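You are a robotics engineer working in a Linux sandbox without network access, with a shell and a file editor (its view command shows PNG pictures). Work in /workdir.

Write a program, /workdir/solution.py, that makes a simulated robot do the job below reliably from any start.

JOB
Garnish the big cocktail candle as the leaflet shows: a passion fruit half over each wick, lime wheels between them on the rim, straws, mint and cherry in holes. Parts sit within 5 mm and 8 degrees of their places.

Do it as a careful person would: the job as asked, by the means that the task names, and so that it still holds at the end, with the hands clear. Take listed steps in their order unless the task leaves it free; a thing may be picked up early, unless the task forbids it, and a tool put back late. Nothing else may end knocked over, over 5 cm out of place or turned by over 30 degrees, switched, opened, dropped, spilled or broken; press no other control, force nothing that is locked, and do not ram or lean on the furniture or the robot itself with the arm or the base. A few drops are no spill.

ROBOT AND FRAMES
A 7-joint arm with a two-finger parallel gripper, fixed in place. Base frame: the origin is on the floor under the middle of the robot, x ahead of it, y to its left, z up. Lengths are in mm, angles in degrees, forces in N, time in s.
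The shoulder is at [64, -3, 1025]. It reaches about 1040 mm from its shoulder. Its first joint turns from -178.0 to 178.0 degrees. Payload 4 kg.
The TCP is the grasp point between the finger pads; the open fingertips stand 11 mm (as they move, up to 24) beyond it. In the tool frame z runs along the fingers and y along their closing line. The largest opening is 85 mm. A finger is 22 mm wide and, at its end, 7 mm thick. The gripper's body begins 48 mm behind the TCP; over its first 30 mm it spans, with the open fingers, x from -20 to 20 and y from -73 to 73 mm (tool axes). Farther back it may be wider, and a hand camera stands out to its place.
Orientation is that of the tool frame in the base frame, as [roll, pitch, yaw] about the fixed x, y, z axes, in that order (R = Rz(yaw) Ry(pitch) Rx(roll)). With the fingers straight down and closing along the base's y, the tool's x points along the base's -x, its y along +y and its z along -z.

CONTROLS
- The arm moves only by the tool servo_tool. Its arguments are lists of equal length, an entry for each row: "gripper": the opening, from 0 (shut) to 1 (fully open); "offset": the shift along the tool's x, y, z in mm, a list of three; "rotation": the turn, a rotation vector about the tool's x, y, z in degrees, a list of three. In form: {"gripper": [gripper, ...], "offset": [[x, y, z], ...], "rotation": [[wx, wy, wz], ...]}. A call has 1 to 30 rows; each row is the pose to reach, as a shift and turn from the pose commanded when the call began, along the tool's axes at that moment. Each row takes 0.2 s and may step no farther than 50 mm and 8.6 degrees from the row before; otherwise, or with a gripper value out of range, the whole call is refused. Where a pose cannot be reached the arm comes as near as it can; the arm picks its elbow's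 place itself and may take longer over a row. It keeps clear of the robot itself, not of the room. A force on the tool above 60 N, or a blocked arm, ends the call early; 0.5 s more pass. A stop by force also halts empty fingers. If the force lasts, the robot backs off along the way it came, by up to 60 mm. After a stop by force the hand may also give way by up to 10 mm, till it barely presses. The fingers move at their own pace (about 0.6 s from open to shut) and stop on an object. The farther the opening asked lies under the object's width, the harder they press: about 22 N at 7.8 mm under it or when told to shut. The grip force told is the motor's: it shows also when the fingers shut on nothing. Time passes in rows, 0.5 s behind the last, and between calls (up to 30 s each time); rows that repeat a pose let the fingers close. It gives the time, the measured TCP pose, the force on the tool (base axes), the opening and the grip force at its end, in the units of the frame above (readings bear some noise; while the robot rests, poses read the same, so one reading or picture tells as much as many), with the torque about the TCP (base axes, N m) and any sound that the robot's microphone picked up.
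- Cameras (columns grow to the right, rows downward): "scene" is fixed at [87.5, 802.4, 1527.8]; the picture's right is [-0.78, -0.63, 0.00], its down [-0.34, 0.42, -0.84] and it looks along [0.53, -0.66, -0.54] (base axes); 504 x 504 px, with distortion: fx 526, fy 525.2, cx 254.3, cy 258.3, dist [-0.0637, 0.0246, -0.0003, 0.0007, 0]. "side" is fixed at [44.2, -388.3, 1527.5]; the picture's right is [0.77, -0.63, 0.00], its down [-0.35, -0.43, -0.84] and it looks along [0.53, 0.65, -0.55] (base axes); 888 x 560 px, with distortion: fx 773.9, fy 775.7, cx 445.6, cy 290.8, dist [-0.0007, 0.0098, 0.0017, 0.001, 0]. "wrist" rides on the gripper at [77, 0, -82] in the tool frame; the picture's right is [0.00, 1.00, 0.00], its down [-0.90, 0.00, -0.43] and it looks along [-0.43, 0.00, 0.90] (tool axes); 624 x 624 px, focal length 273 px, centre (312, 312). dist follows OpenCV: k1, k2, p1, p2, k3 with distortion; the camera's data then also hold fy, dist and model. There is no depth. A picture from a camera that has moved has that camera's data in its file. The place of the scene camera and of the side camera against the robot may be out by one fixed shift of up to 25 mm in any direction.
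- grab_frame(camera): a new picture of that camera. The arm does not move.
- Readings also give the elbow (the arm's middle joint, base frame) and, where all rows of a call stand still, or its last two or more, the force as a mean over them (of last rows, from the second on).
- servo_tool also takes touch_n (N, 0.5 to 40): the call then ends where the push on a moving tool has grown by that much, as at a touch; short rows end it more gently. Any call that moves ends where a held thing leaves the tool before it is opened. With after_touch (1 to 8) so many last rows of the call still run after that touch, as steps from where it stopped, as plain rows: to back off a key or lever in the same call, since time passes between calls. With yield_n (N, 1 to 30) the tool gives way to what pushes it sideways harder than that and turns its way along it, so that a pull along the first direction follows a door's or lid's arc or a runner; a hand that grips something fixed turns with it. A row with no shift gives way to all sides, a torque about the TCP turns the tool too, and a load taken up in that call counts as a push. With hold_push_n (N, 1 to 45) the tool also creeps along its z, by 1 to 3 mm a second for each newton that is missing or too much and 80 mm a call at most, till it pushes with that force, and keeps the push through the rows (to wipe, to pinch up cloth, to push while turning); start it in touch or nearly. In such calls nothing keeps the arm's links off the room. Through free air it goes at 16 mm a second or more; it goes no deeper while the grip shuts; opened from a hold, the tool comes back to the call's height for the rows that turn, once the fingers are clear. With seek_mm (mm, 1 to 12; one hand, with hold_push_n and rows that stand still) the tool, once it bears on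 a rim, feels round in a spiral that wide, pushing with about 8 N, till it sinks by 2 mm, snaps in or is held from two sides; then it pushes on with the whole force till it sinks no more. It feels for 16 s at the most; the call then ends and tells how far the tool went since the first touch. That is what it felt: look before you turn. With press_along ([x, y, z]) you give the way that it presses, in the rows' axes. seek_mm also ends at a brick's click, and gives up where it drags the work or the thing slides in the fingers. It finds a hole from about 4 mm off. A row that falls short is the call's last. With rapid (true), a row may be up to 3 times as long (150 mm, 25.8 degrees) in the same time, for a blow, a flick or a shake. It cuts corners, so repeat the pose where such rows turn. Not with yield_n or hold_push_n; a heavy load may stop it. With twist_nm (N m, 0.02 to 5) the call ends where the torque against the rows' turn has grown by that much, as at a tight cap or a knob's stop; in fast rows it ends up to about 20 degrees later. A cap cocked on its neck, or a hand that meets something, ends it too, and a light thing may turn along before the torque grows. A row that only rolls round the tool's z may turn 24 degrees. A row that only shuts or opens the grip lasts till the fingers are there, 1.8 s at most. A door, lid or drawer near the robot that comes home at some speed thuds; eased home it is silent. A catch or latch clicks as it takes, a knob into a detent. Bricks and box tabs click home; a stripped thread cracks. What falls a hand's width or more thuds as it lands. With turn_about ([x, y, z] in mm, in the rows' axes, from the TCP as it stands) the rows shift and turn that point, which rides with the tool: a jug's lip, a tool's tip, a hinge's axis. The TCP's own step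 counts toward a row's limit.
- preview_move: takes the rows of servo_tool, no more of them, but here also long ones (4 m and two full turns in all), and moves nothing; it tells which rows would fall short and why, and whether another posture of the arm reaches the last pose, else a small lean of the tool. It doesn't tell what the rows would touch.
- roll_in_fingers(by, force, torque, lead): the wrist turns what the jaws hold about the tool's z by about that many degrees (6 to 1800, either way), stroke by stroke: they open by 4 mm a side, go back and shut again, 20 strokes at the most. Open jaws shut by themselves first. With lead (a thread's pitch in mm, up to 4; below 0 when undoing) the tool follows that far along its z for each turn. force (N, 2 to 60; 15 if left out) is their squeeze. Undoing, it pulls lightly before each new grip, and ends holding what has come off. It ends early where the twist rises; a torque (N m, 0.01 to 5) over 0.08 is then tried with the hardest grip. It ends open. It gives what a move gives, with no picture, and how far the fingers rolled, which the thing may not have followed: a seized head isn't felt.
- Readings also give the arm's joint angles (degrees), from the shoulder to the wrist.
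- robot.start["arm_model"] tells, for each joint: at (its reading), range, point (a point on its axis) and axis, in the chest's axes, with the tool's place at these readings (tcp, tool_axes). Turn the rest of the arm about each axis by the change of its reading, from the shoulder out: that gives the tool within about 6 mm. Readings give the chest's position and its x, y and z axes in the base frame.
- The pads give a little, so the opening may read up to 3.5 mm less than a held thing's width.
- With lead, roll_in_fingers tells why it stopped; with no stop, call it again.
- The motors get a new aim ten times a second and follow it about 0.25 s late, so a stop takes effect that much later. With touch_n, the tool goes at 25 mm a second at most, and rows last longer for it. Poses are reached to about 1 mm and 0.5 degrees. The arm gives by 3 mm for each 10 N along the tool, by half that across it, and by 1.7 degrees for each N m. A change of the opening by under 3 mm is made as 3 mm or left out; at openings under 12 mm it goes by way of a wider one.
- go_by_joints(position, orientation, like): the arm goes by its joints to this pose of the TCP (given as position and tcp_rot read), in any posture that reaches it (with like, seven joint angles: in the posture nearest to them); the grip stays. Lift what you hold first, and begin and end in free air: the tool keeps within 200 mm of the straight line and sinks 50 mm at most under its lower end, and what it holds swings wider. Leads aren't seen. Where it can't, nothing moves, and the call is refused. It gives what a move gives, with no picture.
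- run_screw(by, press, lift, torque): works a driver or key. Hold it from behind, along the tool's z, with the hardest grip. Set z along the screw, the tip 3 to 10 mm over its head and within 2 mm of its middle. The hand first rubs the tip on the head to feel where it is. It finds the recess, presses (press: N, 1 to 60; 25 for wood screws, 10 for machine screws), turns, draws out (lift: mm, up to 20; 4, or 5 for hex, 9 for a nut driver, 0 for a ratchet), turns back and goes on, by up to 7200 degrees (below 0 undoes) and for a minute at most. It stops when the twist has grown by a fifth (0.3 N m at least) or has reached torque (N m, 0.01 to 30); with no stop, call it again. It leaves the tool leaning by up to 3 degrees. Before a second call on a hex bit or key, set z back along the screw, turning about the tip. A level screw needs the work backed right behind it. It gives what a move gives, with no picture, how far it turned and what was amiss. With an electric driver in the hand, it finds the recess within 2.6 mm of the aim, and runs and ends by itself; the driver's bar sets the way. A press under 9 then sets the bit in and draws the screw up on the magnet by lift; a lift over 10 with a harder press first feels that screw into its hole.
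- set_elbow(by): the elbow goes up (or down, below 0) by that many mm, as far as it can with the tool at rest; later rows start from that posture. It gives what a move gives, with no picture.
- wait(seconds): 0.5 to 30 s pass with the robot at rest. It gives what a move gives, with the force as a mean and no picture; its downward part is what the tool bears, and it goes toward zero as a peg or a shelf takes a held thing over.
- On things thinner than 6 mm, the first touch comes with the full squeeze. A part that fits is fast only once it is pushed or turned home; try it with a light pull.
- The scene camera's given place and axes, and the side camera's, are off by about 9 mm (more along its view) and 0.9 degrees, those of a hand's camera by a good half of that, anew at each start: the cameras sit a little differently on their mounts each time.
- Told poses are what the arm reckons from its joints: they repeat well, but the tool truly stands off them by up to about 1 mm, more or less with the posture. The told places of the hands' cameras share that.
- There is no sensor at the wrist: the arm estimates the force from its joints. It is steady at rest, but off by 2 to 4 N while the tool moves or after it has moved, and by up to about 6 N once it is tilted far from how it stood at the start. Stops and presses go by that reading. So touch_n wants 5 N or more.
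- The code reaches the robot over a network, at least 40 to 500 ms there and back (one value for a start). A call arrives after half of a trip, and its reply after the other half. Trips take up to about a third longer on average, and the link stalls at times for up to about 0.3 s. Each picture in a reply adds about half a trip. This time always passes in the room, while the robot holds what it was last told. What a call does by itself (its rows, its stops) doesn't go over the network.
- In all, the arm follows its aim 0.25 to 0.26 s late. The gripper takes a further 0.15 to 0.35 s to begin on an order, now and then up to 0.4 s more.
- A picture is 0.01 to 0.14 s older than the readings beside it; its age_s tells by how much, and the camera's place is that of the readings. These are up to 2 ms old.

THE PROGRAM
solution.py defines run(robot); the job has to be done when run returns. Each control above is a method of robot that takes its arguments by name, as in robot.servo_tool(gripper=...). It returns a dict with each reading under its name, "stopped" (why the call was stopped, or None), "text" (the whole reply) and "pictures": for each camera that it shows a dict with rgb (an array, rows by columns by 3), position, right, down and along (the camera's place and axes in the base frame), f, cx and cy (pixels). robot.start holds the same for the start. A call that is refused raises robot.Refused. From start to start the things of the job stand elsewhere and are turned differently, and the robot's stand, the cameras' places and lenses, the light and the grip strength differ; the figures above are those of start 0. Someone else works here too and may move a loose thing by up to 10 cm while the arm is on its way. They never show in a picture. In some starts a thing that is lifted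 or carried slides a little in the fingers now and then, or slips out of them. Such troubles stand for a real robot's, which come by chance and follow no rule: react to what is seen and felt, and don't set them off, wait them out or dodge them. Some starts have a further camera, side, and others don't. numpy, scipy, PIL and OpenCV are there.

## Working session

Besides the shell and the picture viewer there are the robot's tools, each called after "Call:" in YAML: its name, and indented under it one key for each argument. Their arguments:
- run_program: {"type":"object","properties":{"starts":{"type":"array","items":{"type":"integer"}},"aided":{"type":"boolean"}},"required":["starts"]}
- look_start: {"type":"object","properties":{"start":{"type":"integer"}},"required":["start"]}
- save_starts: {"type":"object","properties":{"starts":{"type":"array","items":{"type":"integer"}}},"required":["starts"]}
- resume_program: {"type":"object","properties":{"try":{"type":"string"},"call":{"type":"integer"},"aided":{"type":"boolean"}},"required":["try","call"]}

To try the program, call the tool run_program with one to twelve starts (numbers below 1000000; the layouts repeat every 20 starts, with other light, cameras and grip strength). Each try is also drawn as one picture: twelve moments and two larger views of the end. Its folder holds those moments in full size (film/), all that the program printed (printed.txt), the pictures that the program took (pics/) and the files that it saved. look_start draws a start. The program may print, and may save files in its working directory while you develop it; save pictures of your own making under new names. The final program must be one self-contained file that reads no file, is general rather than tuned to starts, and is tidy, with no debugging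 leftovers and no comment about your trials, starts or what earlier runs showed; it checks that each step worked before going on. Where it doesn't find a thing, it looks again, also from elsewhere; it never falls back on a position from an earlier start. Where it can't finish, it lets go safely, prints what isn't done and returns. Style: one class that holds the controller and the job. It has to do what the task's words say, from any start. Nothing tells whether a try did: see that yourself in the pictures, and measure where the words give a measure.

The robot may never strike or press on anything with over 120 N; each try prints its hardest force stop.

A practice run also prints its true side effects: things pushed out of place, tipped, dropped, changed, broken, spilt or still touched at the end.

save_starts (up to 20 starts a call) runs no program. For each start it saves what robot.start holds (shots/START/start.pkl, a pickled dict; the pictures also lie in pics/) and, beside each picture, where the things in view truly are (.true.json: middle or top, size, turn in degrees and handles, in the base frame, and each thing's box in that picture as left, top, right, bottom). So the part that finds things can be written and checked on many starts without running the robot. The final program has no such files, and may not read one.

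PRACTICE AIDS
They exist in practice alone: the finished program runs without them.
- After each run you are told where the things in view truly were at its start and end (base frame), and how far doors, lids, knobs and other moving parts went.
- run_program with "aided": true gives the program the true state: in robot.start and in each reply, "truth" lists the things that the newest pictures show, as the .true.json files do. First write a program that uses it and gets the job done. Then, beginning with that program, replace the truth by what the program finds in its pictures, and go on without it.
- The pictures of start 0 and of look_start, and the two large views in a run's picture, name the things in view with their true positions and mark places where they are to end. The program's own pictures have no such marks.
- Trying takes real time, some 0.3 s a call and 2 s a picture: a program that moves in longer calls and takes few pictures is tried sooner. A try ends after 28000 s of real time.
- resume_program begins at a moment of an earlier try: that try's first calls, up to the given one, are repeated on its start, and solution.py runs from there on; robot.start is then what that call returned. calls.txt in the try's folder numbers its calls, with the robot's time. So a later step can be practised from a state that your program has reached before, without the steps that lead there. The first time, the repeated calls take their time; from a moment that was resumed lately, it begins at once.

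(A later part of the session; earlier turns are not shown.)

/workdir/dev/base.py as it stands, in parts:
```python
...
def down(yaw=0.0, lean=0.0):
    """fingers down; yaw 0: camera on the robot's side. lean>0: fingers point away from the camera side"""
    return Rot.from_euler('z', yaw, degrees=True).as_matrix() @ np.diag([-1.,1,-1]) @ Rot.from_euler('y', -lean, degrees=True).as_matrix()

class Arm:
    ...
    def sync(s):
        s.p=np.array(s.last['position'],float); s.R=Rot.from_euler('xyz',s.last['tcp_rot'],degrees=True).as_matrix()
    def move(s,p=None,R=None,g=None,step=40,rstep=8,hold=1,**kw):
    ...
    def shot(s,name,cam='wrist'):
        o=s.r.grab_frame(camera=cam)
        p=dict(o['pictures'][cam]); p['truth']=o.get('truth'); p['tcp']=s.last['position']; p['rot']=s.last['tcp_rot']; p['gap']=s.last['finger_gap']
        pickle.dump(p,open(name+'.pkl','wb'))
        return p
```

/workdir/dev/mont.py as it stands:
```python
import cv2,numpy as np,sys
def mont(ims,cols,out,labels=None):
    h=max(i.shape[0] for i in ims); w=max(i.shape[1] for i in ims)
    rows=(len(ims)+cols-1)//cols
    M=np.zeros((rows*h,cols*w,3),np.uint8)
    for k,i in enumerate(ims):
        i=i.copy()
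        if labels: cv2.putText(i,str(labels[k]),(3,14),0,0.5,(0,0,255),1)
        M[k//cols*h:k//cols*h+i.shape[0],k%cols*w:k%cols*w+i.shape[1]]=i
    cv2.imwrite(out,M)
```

Call:
run_program:
  starts: [0]
  aided: true

```text
start 0: the program ran to its end; ended at 30 s after 21 calls; force stops 0; side effects: none; picture: runs/002_start0/film.png
truly, at the start (base frame, mm): big cocktail candle middle [511.0, 178.0, 956.0], turned -96.0 degrees; passion fruit half middle [464.0, 427.0, 919.0], turned -85.0 degrees; passion fruit half middle [530.0, 432.0, 919.0], turned -85.0 degrees; passion fruit half middle [595.0, 437.0, 919.0], turned -85.0 degrees; lime wheel middle [479.0, 338.0, 937.0], turned -85.0 degrees; lime wheel middle [537.0, 342.0, 937.0], turned -85.0 degrees; lime wheel middle [594.0, 347.0, 937.0], turned -85.0 degrees; striped wax straw middle [585.0, -34.0, 961.0], turned -90.0 degrees; striped wax straw middle [584.0, -114.0, 961.0], turned -90.0 degrees; cherry pick middle [503.0, -115.0, 946.0], turned -90.0 degrees; mint sprig middle [503.0, -34.0, 955.0], turned -91.0 degrees; fruit board middle [533.0, 387.0, 917.0], turned -85.0 degrees
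truly, at the end (base frame, mm): big cocktail candle middle [511.0, 178.0, 956.0], turned -96.0 degrees; passion fruit half middle [464.0, 427.0, 919.0], turned -85.0 degrees; passion fruit half middle [530.0, 432.0, 919.0], turned -85.0 degrees; passion fruit half middle [595.0, 437.0, 919.0], turned -85.0 degrees; lime wheel middle [479.0, 338.0, 937.0], turned -85.0 degrees; lime wheel middle [537.0, 342.0, 937.0], turned -85.0 degrees; lime wheel middle [594.0, 347.0, 937.0], turned -85.0 degrees; striped wax straw middle [585.0, -34.0, 961.0], turned -90.0 degrees; striped wax straw middle [584.0, -114.0, 961.0], turned -90.0 degrees; cherry pick middle [503.0, -115.0, 946.0], turned -90.0 degrees; mint sprig middle [503.0, -34.0, 955.0], turned -91.0 degrees; pick board middle [545.0, -74.0, 915.0], turned -90.0 degrees; waxy teaspoon middle [771.0, -75.0, 907.0], turned -1.0 degrees; steel pouring jug middle [859.0, 84.0, 978.0], turned 38.0 degrees; trivet middle [765.0, -395.0, 909.0], turned -90.0 degrees
truly, parts that move: kitchen scale tare button slides from 0 (shut) to 2 (open) mm: -0 at the start, -0 to -0 on the way, -0 at the end
<class 'list'>
[{'name': 'big cocktail candle', 'centre': [511.0, 178.0, 956.0], 'size': [160.0, 160.0, 112.0], 'yaw': -96.0, 'tilt': 0, 'foot_top_z': [900.0, 1012.0]}, {'name': 'passion fruit half', 'centre': [464.0, 427.0, 919.0], 'size': [43.0, 41.0, 21.0], 'yaw': -85.0, 'tilt': 0, 'foot_top_z': [908.0, 929.0]}, {'name': 'passion fruit half', 'centre': [530.0, 432.0, 919.0], 'size': [43.0, 41.0, 21.0], 'yaw': -85.0, 'tilt': 0, 'foot_top_z': [908.0, 929.0]}, {'name': 'passion fruit half', 'centre': [595.0, 437.0, 919.0], 'size': [43.0, 41.0, 21.0], 'yaw': -85.0, 'tilt': 0, 'foot_top_z': [908.0, 929.0]}, {'name': 'lime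 wheel', 'centre': [479.0, 338.0, 937.0], 'size': [48.0, 7.0, 48.0], 'yaw': -85.0, 'tilt': 0, 'foot_top_z': [913.0, 961.0]}, {'name': 'lime wheel', 'centre': [537.0, 342.0, 937.0], 'size': [48.0, 7.0, 48.0], 'yaw': -85.0, 'tilt': 0, 'foot_top_z': [913.0, 961.0]}, {'name': 'lime wheel', 'centre': [594.0, 347.0, 937.0], 'size': [48.0, 7.0, 48.0], 'yaw': -85.0, 'tilt': 0, 'foot_top_z': [913.0, 961.0]}, {'name': 'striped wax straw', 'centre': [585.0, -34.0, 961.0], 'size': [8.0, 8.0, 110.0], 'yaw': -90.0, 'tilt': 0, 'foot_top_z': [906.0, 1016.0]}, {'name': 'striped wax straw', 'centre': [584.0, -114.0, 961.0], 'size': [8.0, 8.0, 110.0], 'yaw': -90.0, 'tilt': 0, 'foot_top_z': [906.0, 1016.0]}, {'name': 'cherry pick', 'centre': [503.0, -115.0, 946.0], 'size': [21.0, 21.0, 80.0], 'yaw': -90.0, 'tilt': 3, 'foot_top_z': [905.0, 986.0]}, {'name': 'mint sprig', 'centre': [503.0, -34.0, 955.0], 'size': [34.0, 35.0, 97.0], 'yaw': -91.0, 'tilt': 3, 'foot_top_z': [905.0, 1004.0]}, {'name': 'fruit board', 'centre': [533.0, 387.0, 917.0], 'size': [190.0, 190.0, 35.0], 'yaw': -85.0, 'tilt': 0, 'foot_top_z': [900.0, 935.0]}]
time: 2.2
position: [491.0, 177.8, 1149.5]
tcp_rot: [-180.0, -0.1, 179.9]
wrist_force: [-0.6, 1.0, -1.5]
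torque: [-0.29, -0.09, -0.01]
finger_gap: 85.1
finger_force: 0.0
joint angles: [27.3, 21.5, 8.6, 60.7, -3.3, 98.0, 160.2]
elbow: [201.0, 66.0, 1416.0]
joints allow a turn about the tool's z of: [360.0, -20.0]
chest position: [-0.1, -0.1, 1025.0]
chest axes: [[1.0, -0.0001, 0.0], [0.0001, 1.0, 0.0], [0.0, 0.0, 1.0]] [] ['stopped', 'text', 'time', 'position', 'tcp_rot', 'wrist_force', 'torque', 'finger_gap', 'finger_force', 'joint angles', 'elbow', "joints allow a turn about the tool's z of", 'chest position', 'chest axes', 'truth', 'pictures']
taken ['stopped', 'text', 'taken', 'truth', 'pictures']
```

```bash
cd /workdir; ls -R runs/002_start0 | head -80; cat runs/002_start0/calls.txt | cut -c1-200 | head -8
```

```text
runs/002_start0:
b0.pkl
b1.pkl
c1.pkl
c2.pkl
calls.txt
film
film.png
l0.pkl
l1.pkl
l2.pkl
m0.pkl
m1.pkl
pics
printed.txt
solution.py

runs/002_start0/film:
00_0s.png
01_5s.png
02_5s.png
03_10s.png
04_10s.png
05_17s.png
06_17s.png
07_22s.png
08_22s.png
09_29s.png
10_29s.png
11_30s.png

runs/002_start0/pics:
000_scene.json
000_scene.png
000_side.json
000_side.png
000_wrist.json
000_wrist.png
002_wrist.json
002_wrist.png
004_wrist.json
004_wrist.png
007_wrist.json
007_wrist.png
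009_wrist.json
009_wrist.png
012_wrist.json
012_wrist.png
016_wrist.json
016_wrist.png
018_wrist.json
018_wrist.png
020_wrist.json
020_wrist.png
023_wrist.json
023_wrist.png
026_wrist.json
026_wrist.png
1 2.2 s servo_tool
2 2.7 s grab_frame
3 4.6 s servo_tool
4 5.1 s grab_frame
5 7.0 s servo_tool
6 7.4 s grab_frame
7 9.9 s servo_tool
8 10.4 s grab_frame
```

View /workdir/runs/002_start0/film.png

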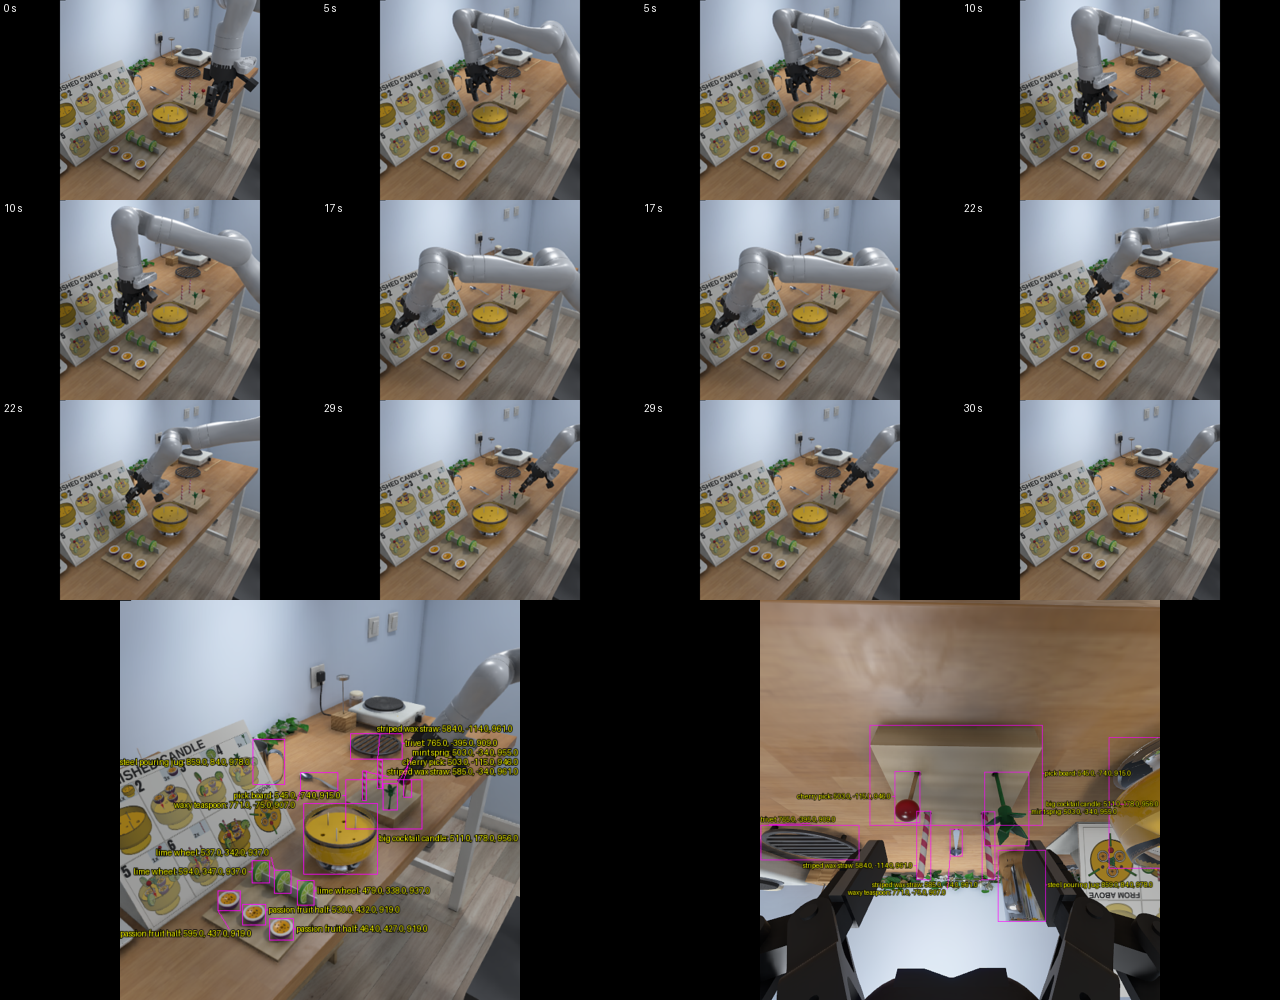

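```bash
cd /workdir; cat > dev/u.py <<'E'
import pickle,cv2,numpy as np,sys,glob,json
sys.path.insert(0,'/workdir/dev')
from mont import mont
def L(f): return pickle.load(open(f,'rb'))
def bgr(p): return np.ascontiguousarray(p['rgb'][:,:,::-1])
def up(i,k): return cv2.resize(i,None,fx=k,fy=k,interpolation=cv2.INTER_CUBIC)
def proj(p,X):
    X=np.asarray(X,float)-p['position']
    z=X@p['along']; return np.stack([p['cx']+p['f']*(X@p['right'])/z,p['cy']+p['f']*(X@p['down'])/z],-1)
E
python3 -c "
import sys; sys.path.insert(0,'dev')
from u import *
d='runs/002_start0/'
mont([up(bgr(L(d+n+'.pkl'))[::-1,::-1][130:,:],1.5) for n in ('l0','l1','l2')],2,'dev/a.png')
mont([up(bgr(L(d+n+'.pkl'))[:520],1.4) for n in ('c1','c2','b1','m1')],2,'dev/b.png')
"
```

```text
(no output)
```

View /workdir/dev/a.png

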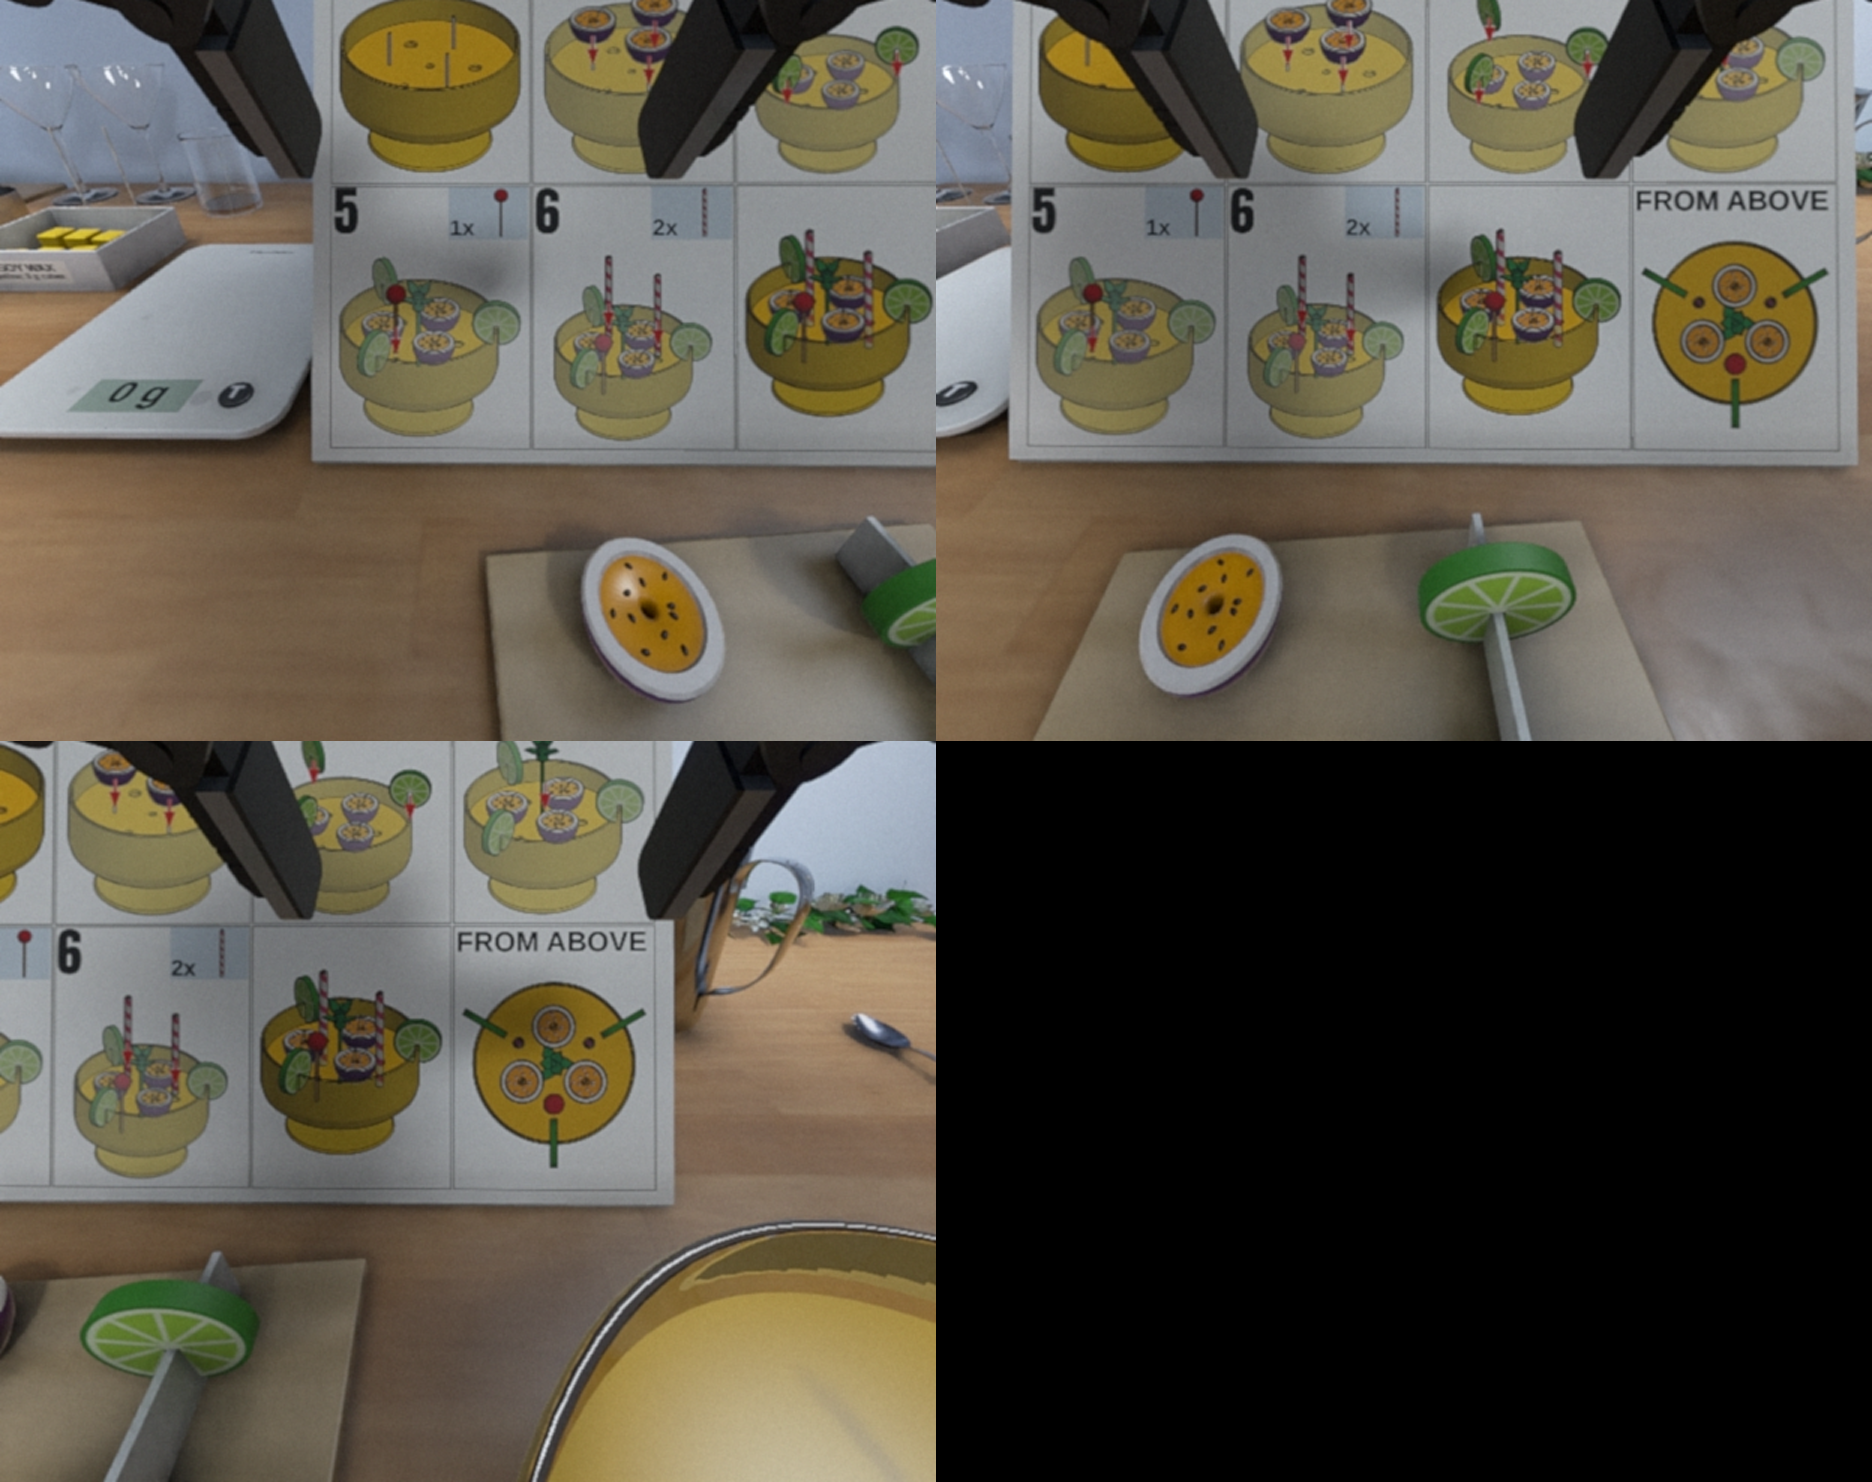

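View /workdir/dev/b.png

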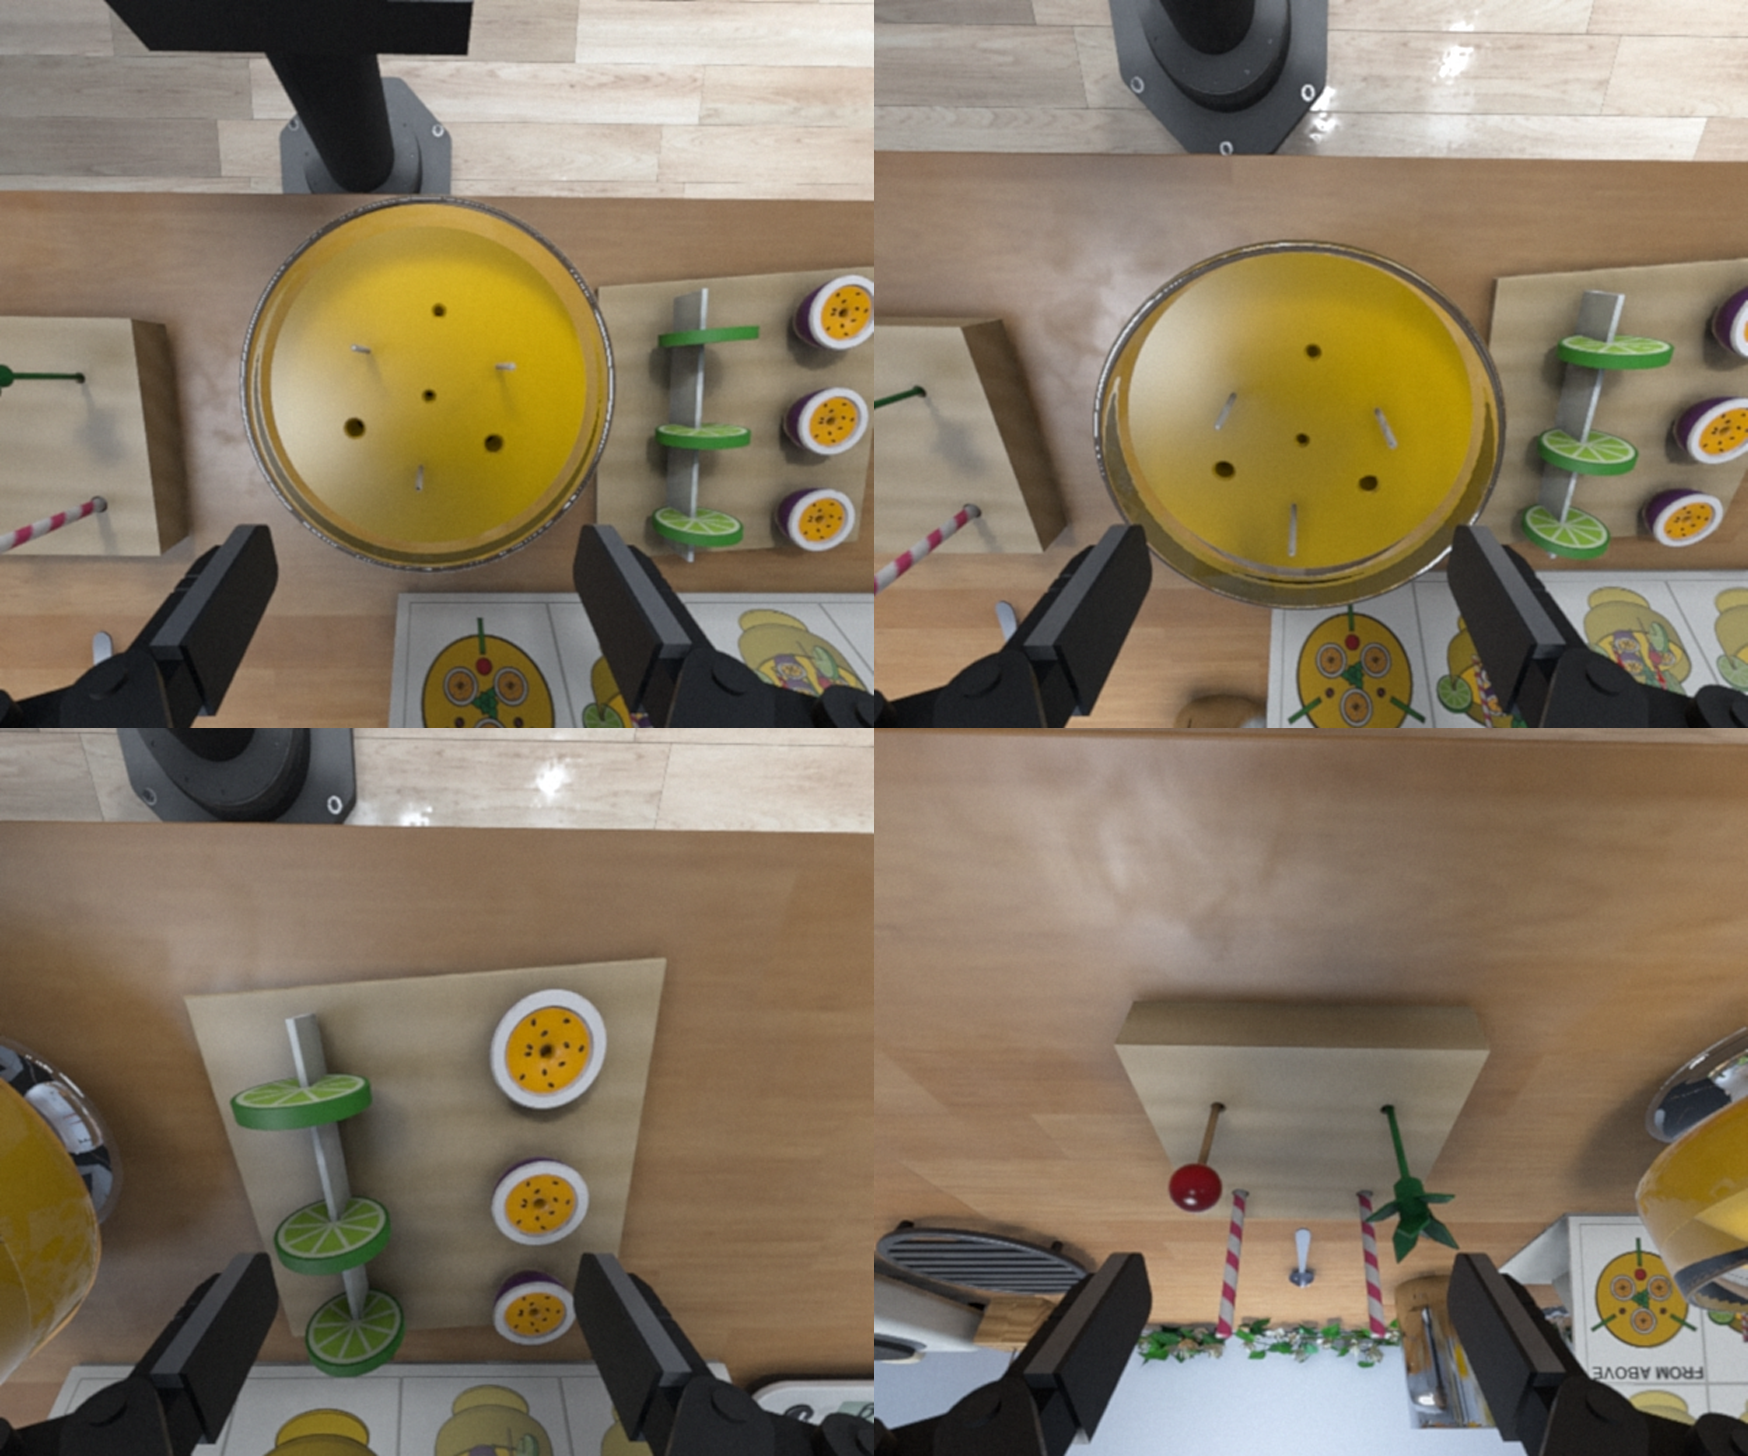

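```bash
cd /workdir; cat dev/base.py > solution.py; cat >> solution.py <<'E'
CAM=np.array([77,0,-82.]); AL=np.array([-0.43,0,0.903])
def view(target,yaw,lean,dist,ahead=0):
    R=down(yaw,lean)
    a=np.radians(ahead)
    d=Rot.from_euler('y',ahead,degrees=True).apply(AL)
    return np.array(target)-R@(CAM+d*dist),R
def run(robot):
    a=Arm(robot)
    T=robot.start['truth']
    def get(n): return [np.array(t['centre']) for t in T if t['name'].startswith(n)]
    c=get('big')[0]; b=get('lime')[1]; m=get('mint')[0]; ch=get('cherry')[0]
    R=down(270)
    a.last=robot.go_by_joints(position=[400,0,1230],orientation=Rot.from_matrix(R).as_euler('xyz',degrees=True).tolist(),like=[0,10,0,70,0,100,90]); a.sync()
    print(a.last['text'])
    w=np.array([c[0],c[1],990])
    k=0
    def go(p,R,name):
        o=a.move(p,R,hold=2); print(name,np.round(np.array(o['position'])-p,1),o['joint angles'],o['wrist_force'],o['time']); a.shot(name)
    for yaw,lean,dist in [(270,0,260),(270,0,170),(270,-20,165),(270,15,190),(225,0,170),(180,0,170),(180,-20,165),(135,0,170),(90,0,170),(90,-20,165),(90,15,190),(90,0,260)]:
        go(*view(w,yaw,lean,dist),'c%02d'%k); k+=1
    a.move([c[0],c[1],1200],down(180))
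    for k,g in enumerate((0.6,0.3,0.0)):
        a.move(g=g,hold=5); a.shot('g%d'%k)
    a.move([b[0],b[1],1150],down(270),g=1)
    for k,(yaw,lean,dist) in enumerate([(270,0,260),(270,0,170),(270,20,190),(315,0,170),(315,25,190)]):
        go(*view([b[0],b[1]+45,930],yaw,lean,dist),'b%02d'%k)
    a.move([b[0],b[1],1150],down(270))
    q=(m+ch)/2+[40,0,0]
    a.move([q[0],q[1],1150],down(270))
    for k,(yaw,lean,dist) in enumerate([(270,0,280),(270,0,210),(225,0,210),(180,0,210),(135,0,210),(90,0,210),(90,25,230),(45,25,230)]):
        go(*view([q[0],q[1],950],yaw,lean,dist),'m%02d'%k)
E
```

```text
(no output)
```

Call:
run_program:
  starts: [2]
  aided: true

```text
start 2: the program ran to its end; ended at 77 s after 61 calls; force stops 0; side effects: none; picture: runs/003_start2/film.png
truly, at the start (base frame, mm): big cocktail candle middle [481.0, 107.0, 956.0], turned -54.0 degrees; passion fruit half middle [414.0, 375.0, 919.0], turned -90.0 degrees; passion fruit half middle [480.0, 375.0, 919.0], turned -90.0 degrees; passion fruit half middle [546.0, 375.0, 919.0], turned -90.0 degrees; lime wheel middle [422.0, 285.0, 937.0], turned -90.0 degrees; lime wheel middle [480.0, 285.0, 937.0], turned -90.0 degrees; lime wheel middle [538.0, 285.0, 937.0], turned -90.0 degrees; striped wax straw middle [524.0, -93.0, 961.0], turned -98.0 degrees; striped wax straw middle [513.0, -173.0, 961.0], turned -98.0 degrees; cherry pick middle [432.0, -163.0, 946.0], turned -98.0 degrees; mint sprig middle [443.0, -84.0, 955.0], turned -98.0 degrees; pick board middle [479.0, -128.0, 915.0], turned -98.0 degrees
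truly, at the end (base frame, mm): big cocktail candle middle [481.0, 107.0, 956.0], turned -54.0 degrees; passion fruit half middle [414.0, 375.0, 919.0], turned -90.0 degrees; passion fruit half middle [480.0, 375.0, 919.0], turned -90.0 degrees; passion fruit half middle [546.0, 375.0, 919.0], turned -90.0 degrees; lime wheel middle [422.0, 285.0, 937.0], turned -90.0 degrees; lime wheel middle [480.0, 285.0, 937.0], turned -90.0 degrees; lime wheel middle [538.0, 285.0, 937.0], turned -90.0 degrees; striped wax straw middle [524.0, -93.0, 961.0], turned -98.0 degrees; striped wax straw middle [513.0, -173.0, 961.0], turned -98.0 degrees; cherry pick middle [432.0, -163.0, 946.0], turned -98.0 degrees; mint sprig middle [443.0, -84.0, 955.0], turned -98.0 degrees; pick board middle [479.0, -128.0, 915.0], turned -98.0 degrees; waxy teaspoon middle [721.0, -125.0, 907.0], turned -1.0 degrees; trivet middle [715.0, -445.0, 909.0], turned -90.0 degrees
truly, parts that move: kitchen scale tare button slides from 0 (shut) to 2 (open) mm: -0 at the start, -0 to -0 on the way, -0 at the end
 1230.1]
tcp_rot: [-179.9, -0.1, 89.9]
wrist_force: [-0.7, -1.6, 0.3]
torque: [0.2, -0.16, -0.03]
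finger_gap: 85.2
finger_force: 0.1
joint angles: [0.7, 5.7, 1.2, 66.6, -0.2, 107.9, 90.3]
elbow: [101.9, -5.0, 1442.9]
chest position: [0.0, -0.0, 1024.8]
chest axes: [[1.0, 0.0, 0.0], [0.0, 1.0, 0.0], [0.0, 0.0, 1.0]]
c00 [-0.7 -0.1 -0.1] [14.7, 18.4, -5.6, 66.7, 1.6, 95.1, 70.1] [0.3, -0.9, 0.0] 7.5
c01 [-0.4 -0.6 -0.5] [9.8, 17.3, -5.0, 83.0, 1.4, 79.8, 75.1] [0.2, -0.4, -0.5] 9.3
c02 [-0.5 -0.8  0.2] [-7.8, 16.6, -5.1, 89.4, -19.1, 75.9, 98.0] [1.0, -0.5, 0.8] 11.1
c03 [-0.4 -0.3 -0.4] [23.2, 22.6, -5.6, 74.7, 15.2, 90.1, 60.5] [-1.3, 0.8, -0.7] 13.2
c04 [-0.2 -0.8 -0.3] [15.1, 16.7, 1.9, 83.7, -0.5, 79.6, 31.9] [1.7, -0.6, -0.2] 15.7
c05 [-0.7 -0.6 -0.3] [20.9, 16.6, 8.9, 84.1, -2.2, 79.5, -11.8] [-0.5, -0.8, 0.1] 18.1
c06 [-0.4 -0.4 -0.2] [26.8, 1.0, 6.6, 108.3, 8.6, 52.1, -24.3] [0.2, 0.1, 0.6] 19.9
c07 [-0.5 -0.6  0.2] [23.5, 16.7, 12.3, 83.9, -3.5, 79.6, -55.9] [-0.3, -0.1, -0.9] 22.5
c08 [-1.  -0.2 -0.1] [29.0, 17.2, 19.8, 83.7, -5.6, 79.8, -98.8] [-0.1, -1.4, 0.7] 24.9
c09 [-1.1 -0.5 -0.1] [42.9, 25.3, 20.6, 77.6, 10.0, 86.7, -114.8] [-1.9, -1.0, -1.1] 26.7
c10 [-0.3 -0.6  0.1] [14.8, 15.5, 20.2, 85.4, -20.2, 81.8, -81.7] [-0.3, -0.7, -0.4] 28.9
c11 [-0.3 -0.3  0.3] [23.6, 15.6, 20.2, 71.0, -5.4, 94.2, -94.6] [0.5, -1.0, 0.8] 30.5
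b00 [-0.9 -0.2 -0.8] [35.2, 35.9, -13.5, 50.4, 8.0, 94.4, 44.5] [-0.8, -0.9, -0.8] 46.2
b01 [-0.5 -0.8  0.2] [30.1, 33.1, -13.8, 70.3, 7.8, 77.5, 46.5] [-0.1, 0.2, 0.3] 48.0
b02 [-1.3 -0.8 -1. ] [45.8, 48.7, -7.7, 41.8, 19.0, 105.0, 40.9] [-1.5, 0.3, -0.1] 49.8
b03 [-0.9 -0.7 -0.5] [24.6, 34.9, -24.5, 69.4, 14.1, 78.6, 87.2] [-0.1, -0.3, -0.8] 52.4
b04 [-0.8 -0.8 -0.4] [47.8, 35.5, -16.4, 70.7, 33.7, 84.2, 67.0] [-1.1, 0.0, -0.9] 54.4
m00 [-0.7 -0.2  0.1] [-14.5, 15.3, -5.0, 74.8, 1.5, 89.9, 99.8] [0.0, -1.5, 0.6] 61.4
m01 [-0.2  0.   0.1] [-15.9, 17.1, -1.4, 84.0, 0.6, 79.0, 104.5] [0.4, -0.6, -0.4] 63.0
m02 [ 0.1 -0.3  0.3] [-11.0, 18.2, 6.1, 82.4, -2.1, 79.4, 62.5] [-0.8, -0.2, 0.0] 65.5
m03 [ 0.  -0.8  0.3] [-6.5, 19.1, 14.2, 81.4, -4.8, 79.8, 20.7] [0.2, 0.0, -0.1] 67.8
m04 [-0.2 -0.4  0.9] [-1.8, 19.4, 22.5, 81.7, -7.3, 80.4, -20.4] [-0.2, -0.4, -0.4] 70.3
m05 [-0.5 -0.7  0.5] [3.5, 19.0, 31.1, 83.5, -9.7, 80.1, -62.0] [-0.4, -0.2, 0.0] 72.6
m06 [-0.5 -0.6  0.2] [-23.2, 32.4, 27.9, 68.5, -31.2, 101.2, -41.0] [0.9, -1.3, 0.5] 74.6
m07 [-0.  -0.6  0.3] [-12.6, 13.0, 39.9, 98.3, -33.9, 77.5, -73.7] [1.0, 0.1, 1.0] 77.0
```

```bash
cd /workdir; python3 -c "
import sys; sys.path.insert(0,'dev')
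from u import *
d='runs/003_start2/'
mont([bgr(L(d+n+'.pkl'))[100:540,60:564] for n in ('c01','c02','c03','g2','b01','b02','b04','m01','m03','m05','m06','m07')],4,'dev/a.png')
"
```

```text
(no output)
```

View /workdir/dev/a.png

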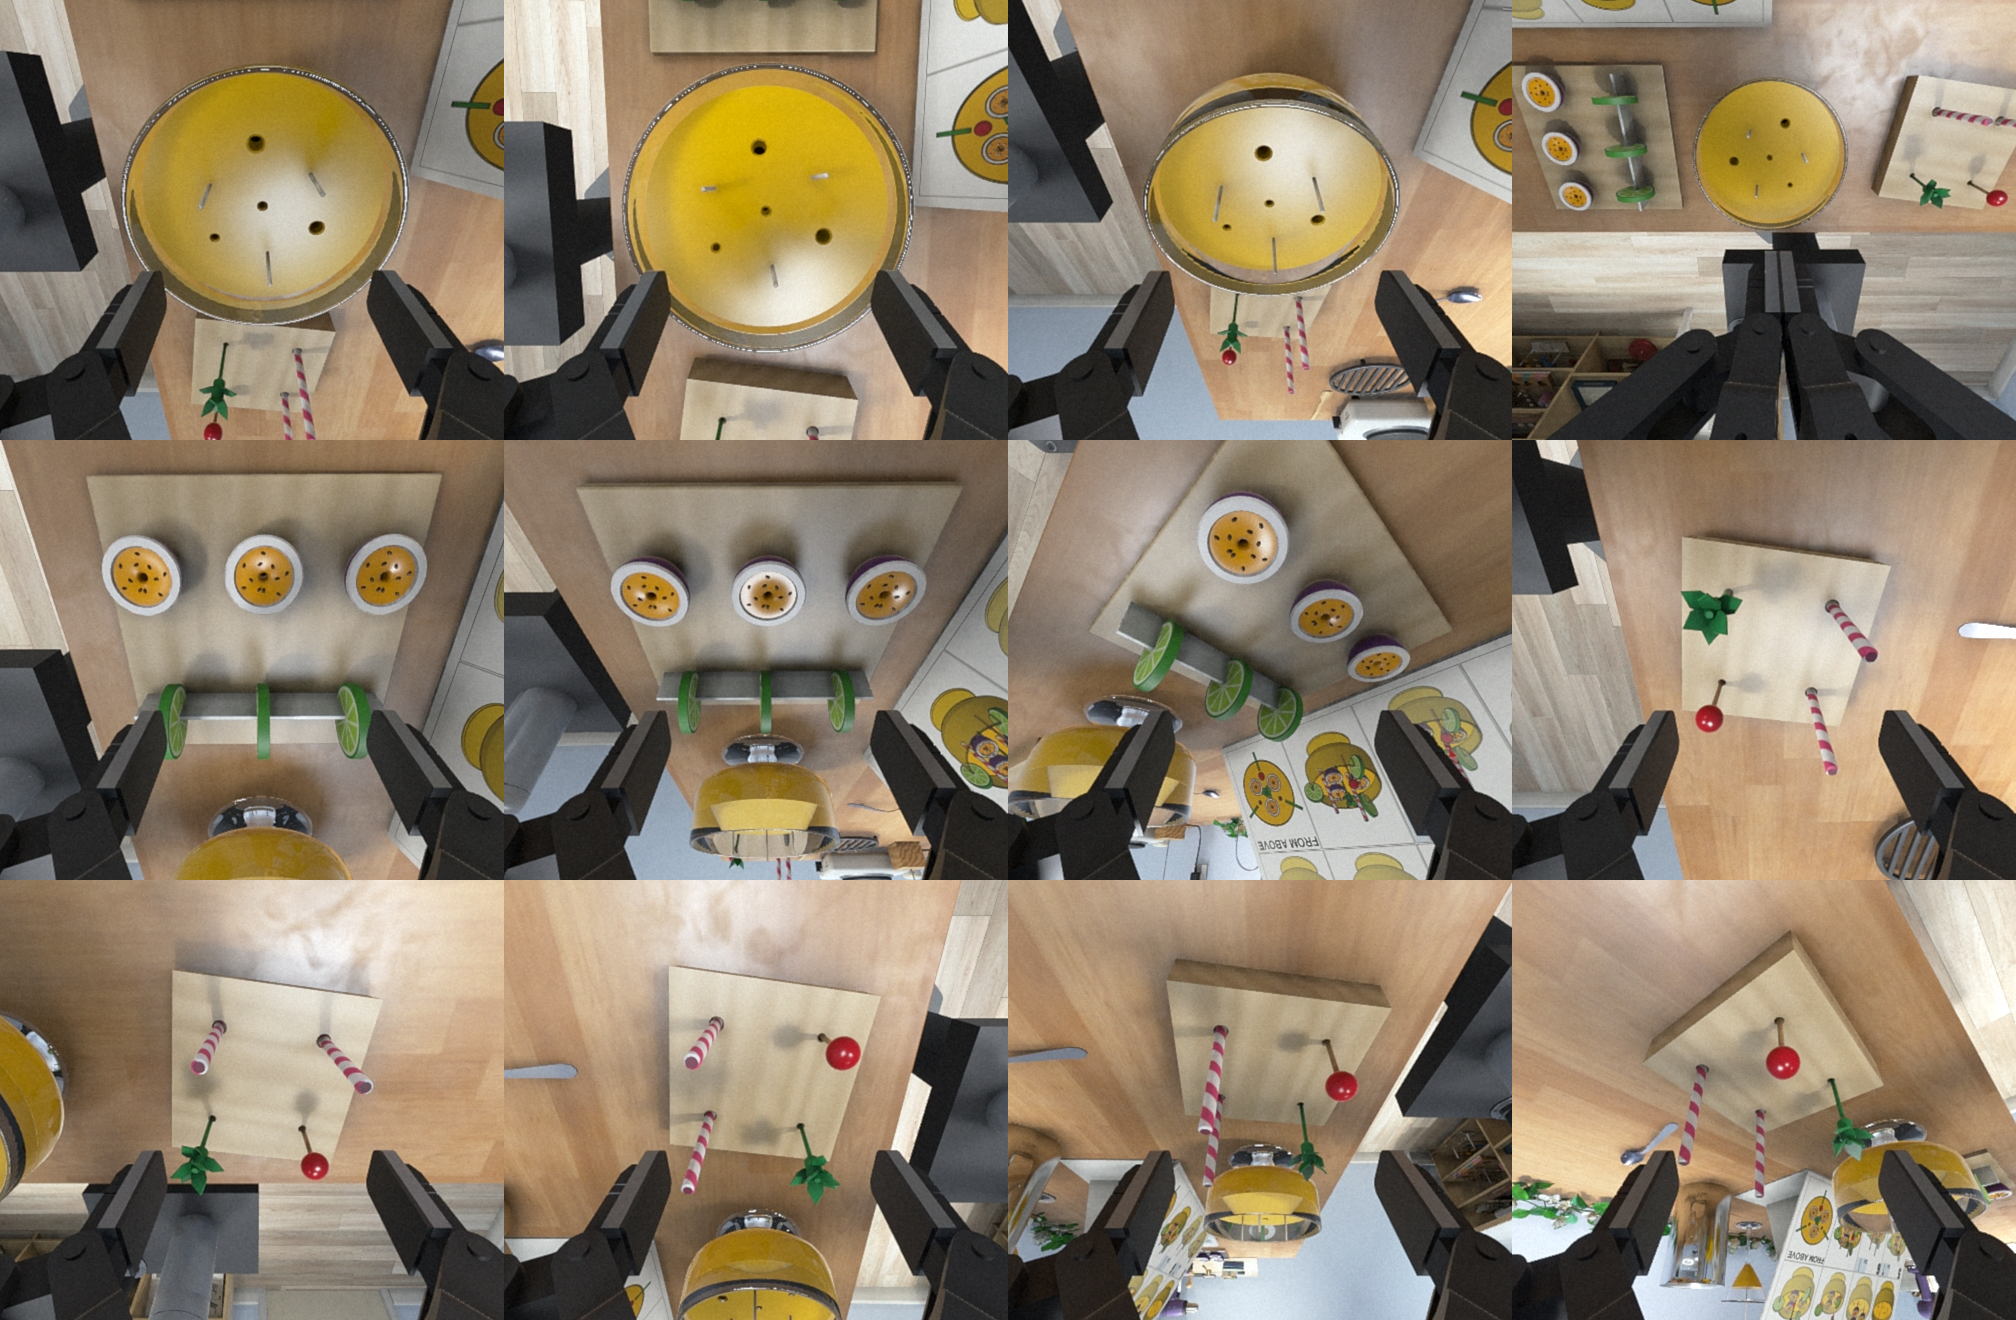

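```bash
cd /workdir; python3 -c "
import sys; sys.path.insert(0,'dev')
from u import *
d='runs/003_start2/'
def crop(n,X,r,k,dd=d):
    p=L(dd+n+'.pkl'); u=proj(p,X).astype(int); return up(bgr(p)[u[1]-r:u[1]+r,u[0]-r:u[0]+r],k)
mont([crop('c01',[481,107,990],85,3),crop('c02',[481,107,990],85,3),crop('m01',[443,-84,985],51,5),crop('m06',[443,-84,965],51,5),crop('m1',[503,-34,975],64,4,'runs/002_start0/'),crop('b04',[414,375,920],64,4)],3,'dev/a.png')
"
```

```text
(no output)
```

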